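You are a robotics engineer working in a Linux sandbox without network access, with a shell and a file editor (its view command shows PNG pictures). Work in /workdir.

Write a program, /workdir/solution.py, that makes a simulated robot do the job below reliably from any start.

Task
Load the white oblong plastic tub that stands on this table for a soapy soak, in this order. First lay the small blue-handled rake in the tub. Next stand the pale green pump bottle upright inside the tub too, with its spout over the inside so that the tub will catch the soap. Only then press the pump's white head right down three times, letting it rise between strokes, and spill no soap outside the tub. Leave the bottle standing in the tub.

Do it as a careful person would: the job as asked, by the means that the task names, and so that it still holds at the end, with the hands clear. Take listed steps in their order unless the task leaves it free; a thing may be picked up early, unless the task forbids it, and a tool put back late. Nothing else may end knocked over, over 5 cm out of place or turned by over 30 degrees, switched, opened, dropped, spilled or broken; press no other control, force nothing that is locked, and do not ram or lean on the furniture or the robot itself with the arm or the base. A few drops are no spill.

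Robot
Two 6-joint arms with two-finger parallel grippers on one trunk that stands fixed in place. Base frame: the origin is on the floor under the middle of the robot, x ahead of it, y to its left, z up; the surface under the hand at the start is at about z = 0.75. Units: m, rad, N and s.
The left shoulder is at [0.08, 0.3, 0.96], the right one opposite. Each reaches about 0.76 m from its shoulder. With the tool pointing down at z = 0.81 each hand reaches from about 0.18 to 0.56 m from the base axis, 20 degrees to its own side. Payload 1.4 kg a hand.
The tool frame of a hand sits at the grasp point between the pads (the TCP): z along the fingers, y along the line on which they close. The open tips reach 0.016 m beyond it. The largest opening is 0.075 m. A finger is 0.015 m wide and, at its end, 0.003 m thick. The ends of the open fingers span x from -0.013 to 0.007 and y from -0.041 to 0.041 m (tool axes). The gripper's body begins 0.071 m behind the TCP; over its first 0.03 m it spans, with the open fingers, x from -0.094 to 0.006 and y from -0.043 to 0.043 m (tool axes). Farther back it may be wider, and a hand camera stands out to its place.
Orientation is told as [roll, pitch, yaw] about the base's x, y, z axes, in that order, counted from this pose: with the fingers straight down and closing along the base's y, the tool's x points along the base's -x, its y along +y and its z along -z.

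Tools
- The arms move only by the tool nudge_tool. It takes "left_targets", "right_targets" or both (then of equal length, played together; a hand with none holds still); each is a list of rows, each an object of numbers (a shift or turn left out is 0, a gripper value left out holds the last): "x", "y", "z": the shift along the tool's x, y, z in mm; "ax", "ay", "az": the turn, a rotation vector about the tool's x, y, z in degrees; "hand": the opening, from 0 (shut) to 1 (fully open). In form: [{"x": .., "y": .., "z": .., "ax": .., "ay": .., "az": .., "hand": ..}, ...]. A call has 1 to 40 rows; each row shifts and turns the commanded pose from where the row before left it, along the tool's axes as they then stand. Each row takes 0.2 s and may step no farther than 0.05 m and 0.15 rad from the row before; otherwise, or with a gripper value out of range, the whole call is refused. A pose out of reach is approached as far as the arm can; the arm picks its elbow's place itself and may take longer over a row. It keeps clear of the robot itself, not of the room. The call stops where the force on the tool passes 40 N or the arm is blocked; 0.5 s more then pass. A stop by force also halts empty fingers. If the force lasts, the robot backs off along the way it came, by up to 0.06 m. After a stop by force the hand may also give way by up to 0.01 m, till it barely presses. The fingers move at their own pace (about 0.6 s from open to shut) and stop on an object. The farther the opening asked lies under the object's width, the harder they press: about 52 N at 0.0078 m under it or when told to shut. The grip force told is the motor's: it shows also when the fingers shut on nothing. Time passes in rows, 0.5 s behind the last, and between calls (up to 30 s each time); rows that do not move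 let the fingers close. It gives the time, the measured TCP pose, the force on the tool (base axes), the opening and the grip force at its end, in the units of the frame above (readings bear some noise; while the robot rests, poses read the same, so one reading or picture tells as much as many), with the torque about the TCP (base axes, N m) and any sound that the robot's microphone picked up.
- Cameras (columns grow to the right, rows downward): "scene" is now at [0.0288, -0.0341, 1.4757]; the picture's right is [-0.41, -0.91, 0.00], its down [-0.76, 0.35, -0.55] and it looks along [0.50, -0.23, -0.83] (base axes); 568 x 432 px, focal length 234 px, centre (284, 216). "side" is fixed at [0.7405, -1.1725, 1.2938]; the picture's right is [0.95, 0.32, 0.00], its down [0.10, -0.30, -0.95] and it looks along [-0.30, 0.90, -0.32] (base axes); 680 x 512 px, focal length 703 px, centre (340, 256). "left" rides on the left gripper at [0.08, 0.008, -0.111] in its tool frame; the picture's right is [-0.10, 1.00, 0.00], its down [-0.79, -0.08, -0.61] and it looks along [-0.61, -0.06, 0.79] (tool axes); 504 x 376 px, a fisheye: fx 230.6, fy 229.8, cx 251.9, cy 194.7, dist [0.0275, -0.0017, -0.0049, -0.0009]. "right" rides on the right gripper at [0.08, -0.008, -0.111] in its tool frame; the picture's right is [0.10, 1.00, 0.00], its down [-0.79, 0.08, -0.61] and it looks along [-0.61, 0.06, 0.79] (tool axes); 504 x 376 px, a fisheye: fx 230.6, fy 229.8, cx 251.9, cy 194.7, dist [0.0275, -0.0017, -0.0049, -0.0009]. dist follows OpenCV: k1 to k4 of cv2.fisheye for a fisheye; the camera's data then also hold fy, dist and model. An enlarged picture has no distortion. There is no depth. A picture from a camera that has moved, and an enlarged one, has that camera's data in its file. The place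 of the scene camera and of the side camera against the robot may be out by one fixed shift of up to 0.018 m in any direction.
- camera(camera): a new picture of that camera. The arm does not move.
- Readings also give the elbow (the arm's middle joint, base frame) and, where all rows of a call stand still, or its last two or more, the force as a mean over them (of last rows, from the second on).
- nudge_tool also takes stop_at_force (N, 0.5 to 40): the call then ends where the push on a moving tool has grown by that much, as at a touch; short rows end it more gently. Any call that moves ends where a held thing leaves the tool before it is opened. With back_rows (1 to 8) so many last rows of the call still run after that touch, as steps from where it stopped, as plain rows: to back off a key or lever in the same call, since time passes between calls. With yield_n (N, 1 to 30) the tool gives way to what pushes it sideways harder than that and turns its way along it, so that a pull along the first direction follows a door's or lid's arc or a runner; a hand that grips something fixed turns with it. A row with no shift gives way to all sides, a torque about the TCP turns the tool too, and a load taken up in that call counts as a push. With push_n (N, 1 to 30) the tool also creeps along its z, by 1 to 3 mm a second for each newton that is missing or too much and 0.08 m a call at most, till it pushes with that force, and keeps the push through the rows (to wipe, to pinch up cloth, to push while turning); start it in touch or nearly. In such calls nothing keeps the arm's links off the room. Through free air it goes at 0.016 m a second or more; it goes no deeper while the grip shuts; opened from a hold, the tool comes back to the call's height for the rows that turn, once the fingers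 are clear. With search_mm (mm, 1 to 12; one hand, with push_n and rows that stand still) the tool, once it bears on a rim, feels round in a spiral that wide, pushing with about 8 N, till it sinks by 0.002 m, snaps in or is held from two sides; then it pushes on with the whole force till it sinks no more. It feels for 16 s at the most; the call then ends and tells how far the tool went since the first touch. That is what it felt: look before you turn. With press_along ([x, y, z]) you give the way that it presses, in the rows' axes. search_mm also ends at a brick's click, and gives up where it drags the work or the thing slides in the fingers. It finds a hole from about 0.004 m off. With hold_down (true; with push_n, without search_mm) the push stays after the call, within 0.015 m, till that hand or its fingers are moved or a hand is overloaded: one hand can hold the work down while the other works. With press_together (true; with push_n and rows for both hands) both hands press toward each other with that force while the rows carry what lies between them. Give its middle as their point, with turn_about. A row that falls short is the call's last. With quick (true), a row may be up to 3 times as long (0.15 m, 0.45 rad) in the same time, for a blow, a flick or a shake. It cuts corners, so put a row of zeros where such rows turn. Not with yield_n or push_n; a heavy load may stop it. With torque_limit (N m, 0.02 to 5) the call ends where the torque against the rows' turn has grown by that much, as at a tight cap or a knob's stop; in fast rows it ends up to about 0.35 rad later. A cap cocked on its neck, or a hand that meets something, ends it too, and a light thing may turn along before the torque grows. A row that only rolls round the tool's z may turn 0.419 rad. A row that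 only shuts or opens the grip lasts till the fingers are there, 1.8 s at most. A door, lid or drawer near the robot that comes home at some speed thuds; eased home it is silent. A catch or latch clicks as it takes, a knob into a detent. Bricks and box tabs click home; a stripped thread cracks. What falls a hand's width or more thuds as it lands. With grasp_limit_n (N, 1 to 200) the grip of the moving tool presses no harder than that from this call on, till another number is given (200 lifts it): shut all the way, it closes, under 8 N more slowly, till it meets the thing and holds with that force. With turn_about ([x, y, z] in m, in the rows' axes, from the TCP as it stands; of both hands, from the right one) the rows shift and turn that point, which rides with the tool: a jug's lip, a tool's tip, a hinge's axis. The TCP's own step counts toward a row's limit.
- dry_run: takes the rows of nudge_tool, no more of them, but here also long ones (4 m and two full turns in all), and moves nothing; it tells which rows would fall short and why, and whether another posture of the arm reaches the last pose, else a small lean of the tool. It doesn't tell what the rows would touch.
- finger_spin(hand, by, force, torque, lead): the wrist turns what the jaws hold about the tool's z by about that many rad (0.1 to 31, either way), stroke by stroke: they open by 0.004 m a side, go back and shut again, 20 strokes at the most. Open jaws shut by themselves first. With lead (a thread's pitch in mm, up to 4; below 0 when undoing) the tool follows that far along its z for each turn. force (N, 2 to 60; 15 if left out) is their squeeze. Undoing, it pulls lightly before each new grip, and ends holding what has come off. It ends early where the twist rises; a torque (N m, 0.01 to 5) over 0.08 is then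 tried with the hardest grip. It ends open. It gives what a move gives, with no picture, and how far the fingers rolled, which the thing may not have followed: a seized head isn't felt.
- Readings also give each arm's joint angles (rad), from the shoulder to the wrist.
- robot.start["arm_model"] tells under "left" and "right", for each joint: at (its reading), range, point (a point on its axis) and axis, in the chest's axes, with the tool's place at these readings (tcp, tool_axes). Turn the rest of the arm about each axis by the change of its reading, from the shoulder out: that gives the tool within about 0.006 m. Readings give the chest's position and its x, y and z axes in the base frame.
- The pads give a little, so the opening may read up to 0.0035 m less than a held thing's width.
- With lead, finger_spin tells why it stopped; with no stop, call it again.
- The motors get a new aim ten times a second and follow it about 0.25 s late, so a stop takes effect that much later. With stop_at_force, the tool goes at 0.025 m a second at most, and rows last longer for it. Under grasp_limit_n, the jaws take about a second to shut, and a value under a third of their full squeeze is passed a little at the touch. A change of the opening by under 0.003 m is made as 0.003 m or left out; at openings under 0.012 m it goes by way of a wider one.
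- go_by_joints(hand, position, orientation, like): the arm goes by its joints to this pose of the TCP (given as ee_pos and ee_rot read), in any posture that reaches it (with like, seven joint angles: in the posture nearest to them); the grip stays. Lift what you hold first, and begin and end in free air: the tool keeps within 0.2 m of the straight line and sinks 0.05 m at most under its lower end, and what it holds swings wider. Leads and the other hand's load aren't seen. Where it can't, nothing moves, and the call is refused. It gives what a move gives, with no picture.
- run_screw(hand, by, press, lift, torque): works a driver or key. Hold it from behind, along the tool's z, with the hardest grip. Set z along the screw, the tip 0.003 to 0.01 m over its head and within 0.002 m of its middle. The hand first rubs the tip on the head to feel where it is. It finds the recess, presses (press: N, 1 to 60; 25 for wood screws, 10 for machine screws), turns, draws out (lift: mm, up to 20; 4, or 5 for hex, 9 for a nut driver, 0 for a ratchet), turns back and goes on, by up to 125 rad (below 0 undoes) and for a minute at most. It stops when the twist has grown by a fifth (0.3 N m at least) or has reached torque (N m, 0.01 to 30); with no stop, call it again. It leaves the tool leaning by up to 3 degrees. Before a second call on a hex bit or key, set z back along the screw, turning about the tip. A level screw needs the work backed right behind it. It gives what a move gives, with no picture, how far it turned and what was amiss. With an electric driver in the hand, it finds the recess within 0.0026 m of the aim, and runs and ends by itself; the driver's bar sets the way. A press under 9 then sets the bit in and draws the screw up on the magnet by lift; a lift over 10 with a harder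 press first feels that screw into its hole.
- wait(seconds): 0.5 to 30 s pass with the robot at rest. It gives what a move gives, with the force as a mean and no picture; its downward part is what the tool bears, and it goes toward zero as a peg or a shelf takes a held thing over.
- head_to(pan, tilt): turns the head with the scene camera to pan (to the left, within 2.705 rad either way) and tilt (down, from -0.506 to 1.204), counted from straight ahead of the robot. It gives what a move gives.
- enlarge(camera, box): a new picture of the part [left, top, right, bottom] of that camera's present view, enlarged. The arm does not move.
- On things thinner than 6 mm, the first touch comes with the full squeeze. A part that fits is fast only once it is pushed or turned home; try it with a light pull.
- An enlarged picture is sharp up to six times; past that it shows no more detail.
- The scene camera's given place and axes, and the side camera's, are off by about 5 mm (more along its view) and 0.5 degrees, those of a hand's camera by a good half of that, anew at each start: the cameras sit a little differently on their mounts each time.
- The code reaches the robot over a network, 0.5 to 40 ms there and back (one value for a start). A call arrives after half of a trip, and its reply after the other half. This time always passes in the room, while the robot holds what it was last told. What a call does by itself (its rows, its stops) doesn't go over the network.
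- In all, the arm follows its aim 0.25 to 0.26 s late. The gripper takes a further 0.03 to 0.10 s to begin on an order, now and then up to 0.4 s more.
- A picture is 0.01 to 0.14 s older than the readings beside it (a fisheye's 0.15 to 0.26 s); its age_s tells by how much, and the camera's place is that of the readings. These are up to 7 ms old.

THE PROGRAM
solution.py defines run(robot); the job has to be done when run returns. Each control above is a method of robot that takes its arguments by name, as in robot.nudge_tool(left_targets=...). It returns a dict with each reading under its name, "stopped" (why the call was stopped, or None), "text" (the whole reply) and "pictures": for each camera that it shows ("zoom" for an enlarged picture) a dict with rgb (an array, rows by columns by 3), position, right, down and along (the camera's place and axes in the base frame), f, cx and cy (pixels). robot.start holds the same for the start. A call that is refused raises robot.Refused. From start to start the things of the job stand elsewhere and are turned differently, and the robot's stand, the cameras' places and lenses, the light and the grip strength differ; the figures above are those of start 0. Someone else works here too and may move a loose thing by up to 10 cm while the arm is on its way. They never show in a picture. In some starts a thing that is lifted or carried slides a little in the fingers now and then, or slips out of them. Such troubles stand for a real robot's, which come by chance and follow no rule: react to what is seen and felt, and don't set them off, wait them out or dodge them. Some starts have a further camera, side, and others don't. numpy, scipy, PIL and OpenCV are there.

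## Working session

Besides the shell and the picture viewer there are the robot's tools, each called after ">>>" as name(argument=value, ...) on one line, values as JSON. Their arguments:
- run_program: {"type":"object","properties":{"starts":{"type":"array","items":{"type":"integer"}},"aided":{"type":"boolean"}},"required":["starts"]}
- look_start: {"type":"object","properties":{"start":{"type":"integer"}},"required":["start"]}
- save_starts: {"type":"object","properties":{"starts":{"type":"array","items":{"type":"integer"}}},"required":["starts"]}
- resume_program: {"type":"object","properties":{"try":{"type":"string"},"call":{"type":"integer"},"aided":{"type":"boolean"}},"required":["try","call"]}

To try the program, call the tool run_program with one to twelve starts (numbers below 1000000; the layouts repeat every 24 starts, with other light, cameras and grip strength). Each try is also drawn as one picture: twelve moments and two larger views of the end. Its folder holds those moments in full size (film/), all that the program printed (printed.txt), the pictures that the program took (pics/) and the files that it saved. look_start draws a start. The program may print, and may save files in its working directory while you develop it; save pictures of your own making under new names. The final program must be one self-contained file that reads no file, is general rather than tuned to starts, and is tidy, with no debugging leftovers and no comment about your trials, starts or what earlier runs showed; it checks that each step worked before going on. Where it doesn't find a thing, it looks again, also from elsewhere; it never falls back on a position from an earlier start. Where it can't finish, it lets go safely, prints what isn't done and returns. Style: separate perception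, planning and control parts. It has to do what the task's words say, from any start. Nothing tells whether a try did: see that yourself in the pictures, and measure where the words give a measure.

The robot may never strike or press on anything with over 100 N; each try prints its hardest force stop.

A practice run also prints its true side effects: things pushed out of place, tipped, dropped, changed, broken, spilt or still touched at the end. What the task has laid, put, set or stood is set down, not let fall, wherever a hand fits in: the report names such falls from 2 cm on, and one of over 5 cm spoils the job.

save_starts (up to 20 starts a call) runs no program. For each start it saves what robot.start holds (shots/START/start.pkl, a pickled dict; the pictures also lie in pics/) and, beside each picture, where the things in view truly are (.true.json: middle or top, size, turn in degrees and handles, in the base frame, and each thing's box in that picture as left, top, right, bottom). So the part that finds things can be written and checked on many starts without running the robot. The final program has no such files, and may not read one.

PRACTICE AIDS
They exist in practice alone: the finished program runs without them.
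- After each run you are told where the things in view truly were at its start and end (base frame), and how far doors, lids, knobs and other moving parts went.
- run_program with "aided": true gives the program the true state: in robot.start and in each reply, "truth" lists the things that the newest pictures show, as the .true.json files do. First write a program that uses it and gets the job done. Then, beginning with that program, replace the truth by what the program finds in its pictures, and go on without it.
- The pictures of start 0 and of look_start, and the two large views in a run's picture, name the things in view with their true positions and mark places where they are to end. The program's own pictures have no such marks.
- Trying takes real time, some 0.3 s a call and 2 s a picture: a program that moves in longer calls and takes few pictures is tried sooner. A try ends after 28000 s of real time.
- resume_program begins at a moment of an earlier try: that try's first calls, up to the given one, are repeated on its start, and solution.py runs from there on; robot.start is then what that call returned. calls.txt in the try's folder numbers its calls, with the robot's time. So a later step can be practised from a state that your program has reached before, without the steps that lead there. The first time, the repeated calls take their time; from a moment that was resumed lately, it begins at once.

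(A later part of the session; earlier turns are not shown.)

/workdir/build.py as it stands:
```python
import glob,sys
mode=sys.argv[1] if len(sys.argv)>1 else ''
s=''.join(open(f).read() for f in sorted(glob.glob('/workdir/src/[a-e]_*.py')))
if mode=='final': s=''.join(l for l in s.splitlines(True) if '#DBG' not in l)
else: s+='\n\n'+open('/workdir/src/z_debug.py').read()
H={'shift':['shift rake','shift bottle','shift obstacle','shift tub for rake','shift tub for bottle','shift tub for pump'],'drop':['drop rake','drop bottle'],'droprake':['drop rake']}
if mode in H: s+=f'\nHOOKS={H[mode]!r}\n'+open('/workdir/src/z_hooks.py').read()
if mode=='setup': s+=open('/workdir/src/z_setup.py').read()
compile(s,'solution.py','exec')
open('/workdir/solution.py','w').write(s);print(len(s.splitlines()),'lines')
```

```bash
cd /workdir && cat src/b_perception.py
```

```text
# ======================================================================================
# Perception
# ======================================================================================

class View:
    """A white-balanced picture and its camera, pinhole or fisheye."""

    def __init__(self, picture):
        u, _, vt = np.linalg.svd(np.array([picture[k] for k in ("right", "down", "along")]).T)
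        self.pose = Pose(picture["position"], u @ vt)
        self.focal = np.array([picture["f"], picture.get("fy", picture["f"])])
        self.centre = np.array([picture["cx"], picture["cy"]]) - 0.5
        self.fisheye = np.array(picture["dist"]) if picture.get("model") == "fisheye" else None
        rgb = cv2.GaussianBlur(np.asarray(picture["rgb"], np.float32), (0, 0), 0.8) + 1
        lit = rgb.mean(2) > 25
        if lit.any():
            rgb /= np.median((rgb / rgb[..., 1:2])[lit], 0)
        self.rgb, self.grey = rgb, rgb.mean(2)
        self.usable = np.ones(self.grey.shape, np.float32)
        if self.fisheye is not None:
            rows, columns = np.indices(self.grey.shape)
            out = np.hypot(columns - self.centre[0], rows - self.centre[1]) / self.focal[0]
            self.usable[out > 1.06] = 0

    def seen_from(self, pose):
        view = copy.copy(self)
        view.pose = pose
        return view

    def without(self, *bodies):
        """The view with what lies behind these convex bodies marked as unusable."""
        view = copy.copy(self)
        view.usable = self.usable.copy()
        for corners in bodies:
            view.hide(corners, 4)
        return view

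    def _distorted(self, angle):
        return angle * np.polyval([*self.fisheye[::-1], 1.0], angle ** 2)

    def project(self, points):
        local = (points - self.pose.pos) @ self.pose.rot
        if self.fisheye is None:
            return local[..., :2] / np.maximum(local[..., 2:], 1e-6) * self.focal + self.centre
        out = np.maximum(np.linalg.norm(local[..., :2], axis=-1), 1e-9)
        angle = np.minimum(np.arctan2(out, local[..., 2]), 1.45)
        return local[..., :2] * (self._distorted(angle) / out)[..., None] * self.focal + self.centre

    def rays(self, pixels):
        flat = (np.asarray(pixels, float) - self.centre) / self.focal
        out = np.maximum(np.linalg.norm(flat, axis=-1, keepdims=True), 1e-9)
        if self.fisheye is None:
            angle = np.arctan(out)
        else:
            angle = out
            for _ in range(5):
                angle = angle * out / self._distorted(angle)
        return np.concatenate([flat / out * np.sin(angle), np.cos(angle)], -1) @ self.pose.rot.T

    def on_level(self, pixels, z):
        """Where the rays through these pixels meet the height z."""
        rays = self.rays(pixels)
        return self.pose.pos + rays * (z - self.pose.pos[2]) / np.minimum(rays[..., 2:], -1e-3)

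    def pixel_size(self, point):
        return np.linalg.norm(point - self.pose.pos, axis=-1) / self.focal[0]

    def sample(self, points, *images):
        """The images' values at a two-dimensional array of points, and where they are usable."""
        pixels = np.clip(self.project(points), -9, 9999).astype(np.float32)
        values = [cv2.remap(image, pixels[..., 0], pixels[..., 1], cv2.INTER_LINEAR)
                  for image in (*images, self.usable)]
        return *values[:-1], values[-1] > 0.99

    def hide(self, corners, margin):
        """Marks what lies behind a convex body as unusable."""
        share = np.linspace(0, 1, 5)[:, None, None, None]
        points = (share * corners[:, None] + (1 - share) * corners).reshape(-1, 3)
        hull = cv2.convexHull(np.round(self.project(points)).astype(np.int32))
        cv2.fillConvexPoly(self.usable, hull, 0)
        cv2.polylines(self.usable, [hull], True, 0, 2 * margin)

    def hide_hand(self, tool, gap):
        for sign in (-1, 1):
            for profile in (Hand.BLADE, Hand.TAIL):
                self.hide(tool.place(Hand.finger(profile, sign, gap)), 6)
        self.hide(tool.place(Hand.palm(gap) - 0.004 * UP), 3)
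        self.hide(tool.place(rings((0.04, -0.07), (0.04, -0.16)) + [-0.044, 0, 0]), 3)


def solve_twist(jacobian, misses, scale, pull, sigma):
    """Robust least squares for a shift and a turn, which priors (pull, sigma) hold back."""
    free = np.flatnonzero(sigma)
    twist = np.zeros(6)
    prior = np.diag(1 / np.square(sigma[free]))
    for width in scale * np.array([4.0, 2.0, 1.5, 1.0, 1.0]):
        weight = 1 / (1 + np.square((misses - jacobian @ twist) / width))
        weighted = jacobian[:, free].T * weight / (3 * scale) ** 2
        twist[free] = np.linalg.solve(weighted @ jacobian[:, free] + prior,
                                      weighted @ misses + prior @ pull[free])
    return twist


def twisted(pose, twist):
    return pose @ Pose(twist[:3], turn(twist[3:]))


def twist_between(start, end):
    step = start.inverse() @ end
    return np.concatenate([step.pos, turn_vector(step.rot)])


def peak_offset(before, at, after):
    return np.clip(0.5 * (before - after) / np.minimum(before - 2 * at + after, -1e-9), -0.5, 0.5)


class TableMap:
    """The table top's marbling, seen from above, in which a hand camera can locate itself."""
    CELL = 0.0015
    PATCH = 12

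    def __init__(self, views):
        xs, ys = np.arange(0.15, 0.68, self.CELL), np.arange(-0.62, 0.62, self.CELL)
        self.points = np.stack(np.broadcast_arrays(xs[:, None], ys, TABLE_Z), -1)
        self.grey = np.zeros(self.points.shape[:2], np.float32)
        self.marbling = np.zeros_like(self.grey)
        self.tint = np.ones_like(self.grey)
        for view in views:
            grey, marbling, seen = self._from_above(view)
            inner = cv2.erode(seen.astype(np.uint8), np.ones((9, 9))) > 0
            tint, _ = view.sample(self.points, np.ptp(view.rgb, axis=2) / view.grey)
            self.grey[inner], self.marbling[inner] = grey[inner], marbling[inner]
            self.tint[inner] = tint[inner]
        self.room = self._bare_room()

    def _bare_room(self):
        """For each cell, the distance to the table's front edge or to anything but marble."""
        veins = np.abs(np.gradient(cv2.GaussianBlur(self.marbling, (0, 0), 1.5), axis=1))
        veins = np.percentile(veins[:, 200:700], 40, axis=1)
        front = np.cumsum(0.5 * np.percentile(veins, 70) - veins)[:200].argmax() + 2
        grey, tint = (cv2.GaussianBlur(image, (0, 0), 2) for image in (self.grey, self.tint))
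        bare = (tint < 0.16) & (grey < 1.7 * np.median(grey[front:front + 130, 200:700]))
        bare[:front] = False
        return self.CELL * cv2.distanceTransform(bare.astype(np.uint8), cv2.DIST_L2, 5)

    def room_at(self, points):
        cells = np.round((points - self.points[0, 0])[..., :2] / self.CELL).astype(int)
        return self.room[tuple(np.moveaxis(np.clip(cells, 0, np.array(self.room.shape) - 1), -1, 0))]

    def _from_above(self, view):
        grey, seen = view.sample(self.points, view.grey)
        weight = seen.astype(np.float32)
        log = np.log(grey + 5) * weight

        def smooth(sigma):
            return (cv2.GaussianBlur(log, (0, 0), sigma)
                    / (cv2.GaussianBlur(weight, (0, 0), sigma) + 1e-3))

        return grey, (smooth(0.9) - smooth(6.0)) * weight, seen

    def _matches(self, view, search):
        """Pairs of table points: where the view puts a patch, and where the map has it."""
        _, marbling, seen = self._from_above(view)
        half, reach = self.PATCH, self.PATCH + int(search / self.CELL)
        seen &= view.pixel_size(self.points) * view.focal[0] < 0.5
        whole = cv2.erode(seen.astype(np.uint8), np.ones((2 * half + 1,) * 2), borderValue=0)
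        pairs = []
        for i, j in np.argwhere(whole[::11, ::11]) * 11:
            patch = marbling[i - half:i + half + 1, j - half:j + half + 1]
            if np.abs(patch).max() > 0.45 or patch.std() < 0.022:
                continue
            top, left = max(0, i - reach), max(0, j - reach)
            likeness = cv2.matchTemplate(self.marbling[top:i + reach + 1, left:j + reach + 1],
                                         patch, cv2.TM_CCOEFF_NORMED)
            a, b = np.unravel_index(likeness.argmax(), likeness.shape)
            if likeness[a, b] > 0.65 and 0 < a < len(likeness) - 1 and 0 < b < len(likeness.T) - 1:
                shift = [top + half + a - i + peak_offset(*likeness[a - 1:a + 2, b]),
                         left + half + b - j + peak_offset(*likeness[a, b - 1:b + 2]), 0]
                pairs.append([self.points[i, j], self.points[i, j] + self.CELL * np.array(shift)])
        return np.reshape(pairs, (-1, 2, 3))

    def locate(self, view, doubt):
        """The camera's true pose, or None. doubt is how far the view's pose may be out."""
        guess, sigma = view.pose, np.repeat([doubt, 0.03], 3)
        for search in (doubt + 0.025, 0.012, 0.005):
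            pairs = self._matches(view, search)
            if len(pairs) < 12:
                return None
            pixels, points = view.project(pairs[:, 0]), pairs[:, 1]
            if search > 0.02:
                view = view.seen_from(view.pose.shifted(commonest(points - pairs[:, 0], 0.008)))
            for scale in (3.0, 1.0, 0.5) if search > 0.02 else (0.5,):
                now = view.project(points)
                jacobian = np.stack([(view.seen_from(twisted(view.pose, 1e-5 * step))
                                      .project(points) - now).ravel() / 1e-5
                                     for step in np.eye(6)], 1)
                twist = solve_twist(jacobian, (pixels - now).ravel(), scale,
                                    twist_between(view.pose, guess), sigma)
                view = view.seen_from(twisted(view.pose, twist))
        agree = np.linalg.norm(view.project(points) - pixels, axis=1) < 1.0
        self.debug = (agree.sum(), len(agree))  #DBG
        if agree.sum() < max(16, 0.5 * len(agree)) or view.pose.angle(guess) > 0.2:
            return None
        return view.pose


def commonest(values, width):
    near = np.linalg.norm(values[:, None] - values, axis=-1) < width
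    return values[near[near.sum(1).argmax()]].mean(0)


def silhouette(view, points, spacing):
    """Points on the outline of a convex body, and their outward normals across the rays."""
    axis = unit(points.mean(0) - view.pose.pos)
    first = unit(np.cross(axis, view.pose.rot[:, 1]))
    rays = points - view.pose.pos
    flat = rays @ np.stack([first, np.cross(axis, first)], 1) / (rays @ axis)[:, None]
    flat *= np.mean(rays @ axis)
    hull = cv2.convexHull((1000 * flat).astype(np.float32), returnPoints=False)[:, 0]
    outline, along = resample(points[hull], spacing, flat[hull])
    normals = unit(np.cross(outline - view.pose.pos, along))
    return outline, normals * np.sign(np.sum(normals * (outline - points.mean(0)), 1))[:, None]


def ray_clearance(view, points, pose, distance, reach):
    """The least distance to a body on the rays through the points, within reach towards the eye."""
    steps = np.linspace(0.02, 1, 50)[:, None, None] * reach
    return distance(pose.local(points + steps * unit(view.pose.pos - points))).min(0)


def cross_sections(view, points, normals, reach, *images):
    """The images along the normals, in half-pixel steps."""
    step = view.pixel_size(points.mean(0)) / 2
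    count = int(reach / step) + 7
    offsets = step * np.arange(-count, count + 1)
    *values, usable = view.sample(points[:, None] + offsets[:, None] * normals[:, None], *images)
    return offsets, usable, *values


def best_edges(offsets, strength, reach):
    """In each row the offset of the strongest near edge, and whether there is one."""
    peaks = (strength >= np.roll(strength, 1, 1)) & (strength >= np.roll(strength, -1, 1))
    score = peaks * strength * np.maximum(1 - 0.6 * np.square(offsets / reach), 0)
    score[:, :6] = score[:, -6:] = 0
    rows, best = np.arange(len(score)), np.clip(score.argmax(1), 1, len(offsets) - 2)
    fine = peak_offset(*(strength[rows, best + k] for k in (-1, 0, 1)))
    return offsets[best] + fine * (offsets[1] - offsets[0]), score[rows, best] > 0, best


def across(values, by):
    """Each sample's inner neighbour and outer neighbour."""
    return np.roll(values, by, 1), np.roll(values, -by, 1)


@dataclass
class Edges:
    """Outline points of a thing and how far along their normals the picture shows them."""
    points: np.ndarray
    normals: np.ndarray
    offsets: np.ndarray
    found: np.ndarray
    pixel: np.ndarray

    @property
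    def matched(self):
        return self.found & (np.abs(self.offsets) < np.maximum(1.5 * self.pixel, 0.0012))


@dataclass
class Colour:
    """A hue, as the ranges of log(green / red) and log(blue / green)."""
    green_red: tuple
    blue_green: tuple
    channel: int

    def mask(self, view):
        red, green, blue = np.moveaxis(np.log(cv2.GaussianBlur(view.rgb, (0, 0), 0.8) + 1), 2, 0)
        return ((green - red > self.green_red[0]) & (green - red < self.green_red[1])
                & (blue - green > self.blue_green[0]) & (blue - green < self.blue_green[1])
                & (view.grey > 12) & (view.usable > 0))

    def blobs(self, view):
        """The pixels of each patch of this colour, the largest first."""
        mask = cv2.morphologyEx(self.mask(view).astype(np.uint8), cv2.MORPH_OPEN, np.ones((3, 3)))
        _, labels, stats, _ = cv2.connectedComponentsWithStats(mask)
        order = np.argsort(-stats[1:, cv2.CC_STAT_AREA])[:6] + 1
        return [np.argwhere(labels == k)[:, ::-1] for k in order]

    def edges(self, view, points, normals, reach):
        """Where this colour ends along the normals."""
        if not len(points):
            return Edges(points, normals, np.zeros(0), np.zeros(0, bool), np.zeros(0))
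        chroma = view.rgb[..., self.channel] - view.rgb[..., 0]
        offsets, usable, chroma, grey = cross_sections(view, points, normals, reach, chroma,
                                                       view.grey)
        inner, outer = across(chroma / np.maximum(grey, 8), 5)
        ends = (inner > 0.6 * self.green_red[0] + 0.03) & (outer < 0.6 * inner)
        ends &= np.logical_and(*across(usable, 4))
        fall = np.subtract(*across(chroma, 2))
        offset, found, best = best_edges(offsets, np.maximum(fall, 0), reach)
        masked, masked_found, _ = best_edges(offsets, np.maximum(fall, 0) * ends, reach)
        plain = found & ends[np.arange(len(best)), best]
        seen = usable[:, len(offsets) // 2]
        return Edges(points[seen], normals[seen], np.where(plain, offset, masked)[seen],
                     (plain | masked_found)[seen], view.pixel_size(points[seen]))


PALE_GREEN = Colour((0.15, 0.48), (-0.21, 0.02), 1)
BLUE = Colour((0.26, 0.80), (0.11, 0.37), 2)
GREEN_GLOW = 0.045  # Up to this height the tub takes on the colour of a bottle that stands in it.


def lies_in(tub, point):
    return tub is not None and Tub.inside(tub.local(point[None]))[0] > 0


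def clear_of_tub(view, points, tub):
    if tub is None:
        return np.ones(len(points), bool)
    return ray_clearance(view, points, tub, Tub.distance, 0.15) > 0.001


def rake_edges(view, pose, reach, tub=None):
    points, normals = silhouette(view, pose.place(Rake.BODY), 0.002)
    keep = clear_of_tub(view, points, tub)
    return BLUE.edges(view, points[keep], normals[keep], reach)


def bottle_edges(view, pose, reach, tub=None):
    """The green body's outline, against the room and against the white collar and head."""
    points, normals = silhouette(view, pose.place(Bottle.BODY), 0.003)

    def pump_distance(local):
        return np.minimum(Bottle.neck_distance(local), Bottle.spout_distance(local))

    keep = ray_clearance(view, points, pose, pump_distance, 0.15) > 0.002
    keep &= clear_of_tub(view, points, tub)
    if lies_in(tub, pose.pos):
        keep &= points[:, 2] > tub.pos[2] + GREEN_GLOW
    parts = [(points[keep], normals[keep])]
    for part in (Bottle.COLLAR, Bottle.HEAD):
        points, normals = silhouette(view, pose.place(part), 0.002)
        beside = points + 0.003 * normals
        keep = ray_clearance(view, beside, pose, Bottle.body_distance, -0.15) < -0.001
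        for way in (-0.1, 0.1):
            keep &= ray_clearance(view, beside, pose, pump_distance, way) > 0.001
        parts.append((points[keep], -normals[keep]))
    return PALE_GREEN.edges(view, *(np.concatenate(p) for p in zip(*parts)), reach)


def tub_edges(view, pose, reach, tub=None):
    """The rim is a bright line: grey falls off outside of it and inside of it."""
    flat, outward = rounded_outline(Tub.HALF - Tub.WALL / 2, Tub.CORNER - Tub.WALL / 2, 0.005)
    points = pose.place(at_height(flat, Tub.HEIGHT))
    outward = at_height(outward, 0.0) @ pose.rot.T
    normals = unit(np.cross(points - view.pose.pos, np.cross(pose.rot[:, 2], outward)))
    slant = np.sum(normals * outward, 1)
    normals *= np.sign(slant)[:, None]
    offsets, usable, grey = cross_sections(view, points, normals, reach, view.grey)
    fall = np.subtract(*across(grey, 2))
    rows = np.arange(len(points))
    bright = np.maximum(*across(grey, 3))
    clear = np.logical_and(*across(usable, 4)) & (np.abs(fall) > 0.025 * bright + 1)
    clear &= bright > 0.45 * np.percentile(view.grey, 95)
    offset, found, best = best_edges(offsets, np.sqrt(np.abs(fall)) * clear, reach)
    pixel = view.pixel_size(points)
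    offset -= np.sign(fall[rows, best]) * np.maximum(Tub.WALL / 2 * np.abs(slant), 0.6 * pixel)
    seen = usable[:, len(offsets) // 2]
    return Edges(points[seen], normals[seen], offset[seen], found[seen], pixel[seen])


# How far a thing may be from the guess: along and about its own axes.
RESTING = np.array([0.03, 0.03, 0.0, 0.0, 0.0, 0.5])
NEARLY_RESTING = np.array([0.03, 0.03, 0.003, 0.0, 0.0, 0.5])
LEVEL = np.array([0.03, 0.03, 0.02, 0.0, 0.0, 0.5])
FIRMLY_HELD = np.array([0.004, 0.004, 0.002, 0.02, 0.015, 0.05])
LOOSELY_HELD = np.array([0.02, 0.005, 0.01, 0.03, 0.2, 0.1])


@dataclass
class Fit:
    pose: Pose
    edges: Edges

    @property
    def share(self):
        """How much of the outline that should show does show."""
        return self.edges.matched.sum() / max(len(self.edges.points), 25)

    @property
    def support(self):
        """The outline points that speak for the pose, less those that speak against it."""
        return np.sum(np.where(self.edges.matched, 1.0, -0.7))


def fit_outline(edges_of, views, guess, sigma=RESTING, tub=None,
                reaches=(0.012, 0.008, 0.005, 0.003)):
    """Moves a thing's model till its outline lies on the edges in the views."""
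    def gather(pose, reach):
        parts = [edges_of(view, pose, reach, tub) for view in views]
        return Edges(*(np.concatenate(f) for f in zip(*(vars(p).values() for p in parts))))

    pose = guess
    for reach in reaches:
        edges = gather(pose, reach)
        normals = edges.normals @ pose.rot
        jacobian = np.hstack([normals, np.cross(pose.local(edges.points), normals)])
        pixel = np.maximum(edges.pixel, 0.0005)
        twist = solve_twist((jacobian / pixel[:, None])[edges.found],
                            (edges.offsets / pixel)[edges.found], max(0.6, 200 * reach),
                            twist_between(pose, guess), sigma)
        pose = twisted(pose, twist)
    return Fit(pose, gather(pose, reaches[-1]))


def on_table(point):
    return 0.15 < point[0] < 0.75 and abs(point[1]) < 0.62


def floor_under(point, tub):
    """The height of the table, or of the tub's floor."""
    return TABLE_Z + (Tub.FLOOR if lies_in(tub, point) else 0.0)


def blob_area(view, blob, z):
    middle = view.on_level(blob.mean(0), z)
    return middle, len(blob) * view.pixel_size(middle) ** 2


CLEARLY_BETTER = 0.08  # A lead in the share of the outline that is more than chance.


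def best_fit(fits, least):
    fits = [fit for fit in fits if fit is not None and fit.share >= least]
    return max(fits, key=lambda fit: fit.share, default=None)


def find_rake(view, tub=None):
    """The blue handle, wherever it lies flat. Which end has the tines is left open."""
    fits = []
    for blob in BLUE.blobs(view):
        middle, area = blob_area(view, blob, TABLE_Z + Rake.HALF[2])
        if on_table(middle) and 2e-4 < area < 5e-3:
            flat = view.on_level(blob, TABLE_Z + Rake.HALF[2])[:, :2]
            long_axis = np.linalg.eigh(np.cov(flat.T))[1][:, 1]
            guess = Pose.level(*flat.mean(0), floor_under(middle, tub),
                               np.arctan2(long_axis[1], long_axis[0]))
            fits.append(fit_outline(rake_edges, [view], guess, tub=tub))
    return best_fit(fits, 0.5)


def fit_bottle(view, guess, tub):
    """The bottle's sides fit at more turns than one, so other turns are tried against a poor fit."""
    first = fit_outline(bottle_edges, [view], guess, tub=tub)
    if first.share > 0.9:
        return first
    turned = [first.pose @ Pose(rot=yaw_turn(yaw)) for yaw in np.radians([-60, -30, 30, 60, 90])]
    others = [fit_outline(bottle_edges, [view], pose, tub=tub) for pose in turned]
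    return best_fit(others, first.share + CLEARLY_BETTER) or first


def find_bottle(view, tub=None):
    """The bottle, wherever it stands. Which broad side has the spout is left open."""
    fits = []
    for blob in PALE_GREEN.blobs(view):
        middle, area = blob_area(view, blob, TABLE_Z + Bottle.HALF[2])
        if on_table(middle) and 1e-3 < area < 3e-2:
            for yaw in np.arange(4) * np.pi / 4:
                guess = Pose.level(*middle[:2], floor_under(middle, tub), yaw)
                fits.append(fit_outline(bottle_edges, [view], guess, tub=tub,
                                        reaches=(0.025, 0.015, 0.01, 0.006, 0.004, 0.003)))
    fit = best_fit(fits, 0.3)
    return fit and best_fit([fit_bottle(view, fit.pose, tub)], 0.5)


def fit_tub(views, guess, sigma):
    """Some of the tub's sides fit where it is not, so shifted guesses are tried against a poor fit."""
    first = fit_outline(tub_edges, views, guess, sigma)
    if first.share > 0.85:
        return first
    shifts = [(sign * x, 0, 0) for x in (0.02, 0.04, 0.06, 0.08, 0.1) for sign in (-1, 1)]
    shifts += [(0, sign * y, 0) for y in (0.02, 0.04, 0.06) for sign in (-1, 1)]
    best = max((fit_outline(tub_edges, views, first.pose @ Pose(shift), sigma) for shift in shifts),
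               key=lambda fit: fit.support)
    return best if best.support > first.support + 6 else first


def find_tub(views, sigma):
    """The tub: the place and turn at which a bright area has an edge along all four sides."""
    cell, size, middle = 0.003, 360, np.array([0.45, 0.0])
    half = np.round(Tub.HALF / cell).astype(int)
    along, aside = (np.indices((size, size)) - size // 2) * cell
    local = np.stack([along, aside, np.zeros_like(along)], -1)
    greys = [cv2.GaussianBlur(view.grey, (0, 0), 0.7) for view in views]
    places = []
    for yaw in np.radians(np.arange(0, 180, 3)):
        frame = Pose.level(*middle, TABLE_Z + Tub.HEIGHT, yaw)
        edge, bright = np.zeros((2, size, size), np.float32), np.zeros((size, size), np.float32)
        for view, grey in zip(views, greys):
            grey, seen = view.sample(frame.place(local), grey)
            seen = cv2.erode(seen.astype(np.uint8), np.ones((5, 5))) > 0
            slopes = np.abs(np.gradient(np.log(grey + 5)))
            edge = np.maximum(edge, seen * np.clip((slopes - slopes[::-1]) / 0.035, 0, 1))
            bright = np.maximum(bright, seen * np.clip(grey / white_level(view) * 4 - 1.6, 0, 1))
        ends = cv2.blur(cv2.dilate(edge[0], np.ones((3, 1))), (2 * half[1] - 10, 1))
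        flanks = cv2.blur(cv2.dilate(edge[1], np.ones((1, 3))), (1, 2 * half[0] - 10))
        sides = [np.roll(ends, k * half[0], 0) for k in (-1, 1)]
        sides += [np.roll(flanks, k * half[1], 1) for k in (-1, 1)]
        score = np.prod(np.add(sides, 0.15), 0) * cv2.blur(bright, tuple(2 * half[::-1])) ** 3
        at = np.unravel_index(score.argmax(), score.shape)
        places.append((score[at], Pose.level(*frame.place(local[at])[0, :2], TABLE_Z, yaw)))
    places.sort(key=lambda place: -place[0])
    fit = best_fit([fit_outline(tub_edges, views, guess, sigma)
                    for _, guess in places[:4] if on_table(guess.pos)], 0.3)
    return fit and best_fit([fit_tub(views, fit.pose, sigma)], 0.6)


def white_level(view):
    return np.percentile(view.grey, 95)


def half_turned(pose):
    return pose @ Pose(rot=yaw_turn(np.pi))


def tines_evidence(view, pose):
    """How clearly the picture shows thin wires where this pose of the rake has its tines."""
    x, share = np.meshgrid(np.linspace(Rake.HALF[0] + 0.006, Rake.TINES_END - 0.004, 24),
                           np.linspace(-1, 1, 40), indexing="ij")
    fan = np.stack([x, share * Rake.half_width(x), np.full_like(x, 0.009)], -1)
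    log = np.log(view.grey + 5)
    values, _ = view.sample(pose.place(fan), log - cv2.GaussianBlur(log, (0, 0), 1.6))
    return np.log(np.median(cv2.blur(values, (1, 5)).std(1)) + 1e-3)


def spout_evidence(view, pose):
    """How clearly the picture shows two edges where this pose of the bottle has its spout."""
    a, b = pose.place(Bottle.SPOUT)
    points = a + np.linspace(0.35, 0.95, 16)[:, None] * (b - a)
    normals = unit(np.cross(points - view.pose.pos, b - a))
    offsets, _, grey = cross_sections(view, points, normals, 0.008, np.log(view.grey + 5))
    slope = np.abs(np.median(np.subtract(*across(grey, 2)), 0))
    return sum(np.sqrt(slope[np.abs(offsets - k * Bottle.SPOUT_RADIUS) < 0.0025].max())
               for k in (-1, 1))


def label_evidence(view, pose, tub):
    """The side under the spout has a white label: 1 if it shows, -1 if not, 0 if the side is unseen."""
    y, z = np.meshgrid([-0.026, -0.024, -0.014, -0.007, 0.0, 0.007, 0.014, 0.024, 0.026],
                       np.linspace(0.046, 0.064, 7))
    points = pose.place(np.stack([np.full_like(y, Bottle.HALF[0]), y, z], -1))
    green, usable = view.sample(points, np.log(view.rgb[..., 1] / view.rgb[..., 0]))
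    seen = (usable & clear_of_tub(view, points.reshape(-1, 3), tub).reshape(y.shape)).all(1)
    if unit(view.pose.pos - points[3, 4]) @ pose.rot[:, 0] < 0.1 or seen.sum() < 3:
        return 0.0
    contrast = np.median(green[seen][:, [0, 1, -2, -1]]) - np.median(green[seen][:, 2:-2])
    return np.clip((contrast - 0.06) / 0.04, -1, 1)


def way_evidence(name, view, pose, tub):
    """How much the picture speaks for this pose of the rake or bottle, and against its half turn."""
    def evidence(pose):
        if name == "rake":
            return tines_evidence(view, pose)
        return spout_evidence(view, pose) + 3 * label_evidence(view, pose, tub)

    return evidence(pose) - evidence(half_turned(pose))


EDGES = {"tub": tub_edges, "rake": rake_edges, "bottle": bottle_edges}
FINDERS = {"tub": lambda view, tub: find_tub([view], NEARLY_RESTING), "rake": find_rake,
           "bottle": find_bottle}


def refit(name, view, guess, tub):
    """The named thing's best fit about a guess."""
    if name == "tub":
        return fit_tub([view], guess, NEARLY_RESTING)
    if name == "bottle":
        return fit_bottle(view, guess, tub)
    return fit_outline(rake_edges, [view], guess, tub=tub)


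def same_way_round(pose, known):
    """The pose or its half turn, whichever is nearer to the known one."""
    return min(pose, half_turned(pose), key=known.angle)


def fit_held_rake(view, gripped, tub):
    """The rake in the fingers. Its handle shows little of its pitch, so it keeps near the grasp."""
    return best_fit([fit_outline(rake_edges, [view], gripped, FIRMLY_HELD, tub)], 0.5)


def fit_held_bottle(view, expected, tub):
    """The bottle in the fingers, where it is expected or slid down from there."""
    fits = []
    for slide in (0.0, 0.012, 0.024, 0.036, 0.048):
        fits.append(fit_outline(bottle_edges, [view], expected.shifted(-slide * UP), LOOSELY_HELD, tub))
        if fits[-1].share > 0.8:
            break
    return best_fit(fits, 0.5)
```

```bash
cd /workdir && python build.py && rm -rf src_run025 && cp -r src src_run025
```

```text
1974 lines
```

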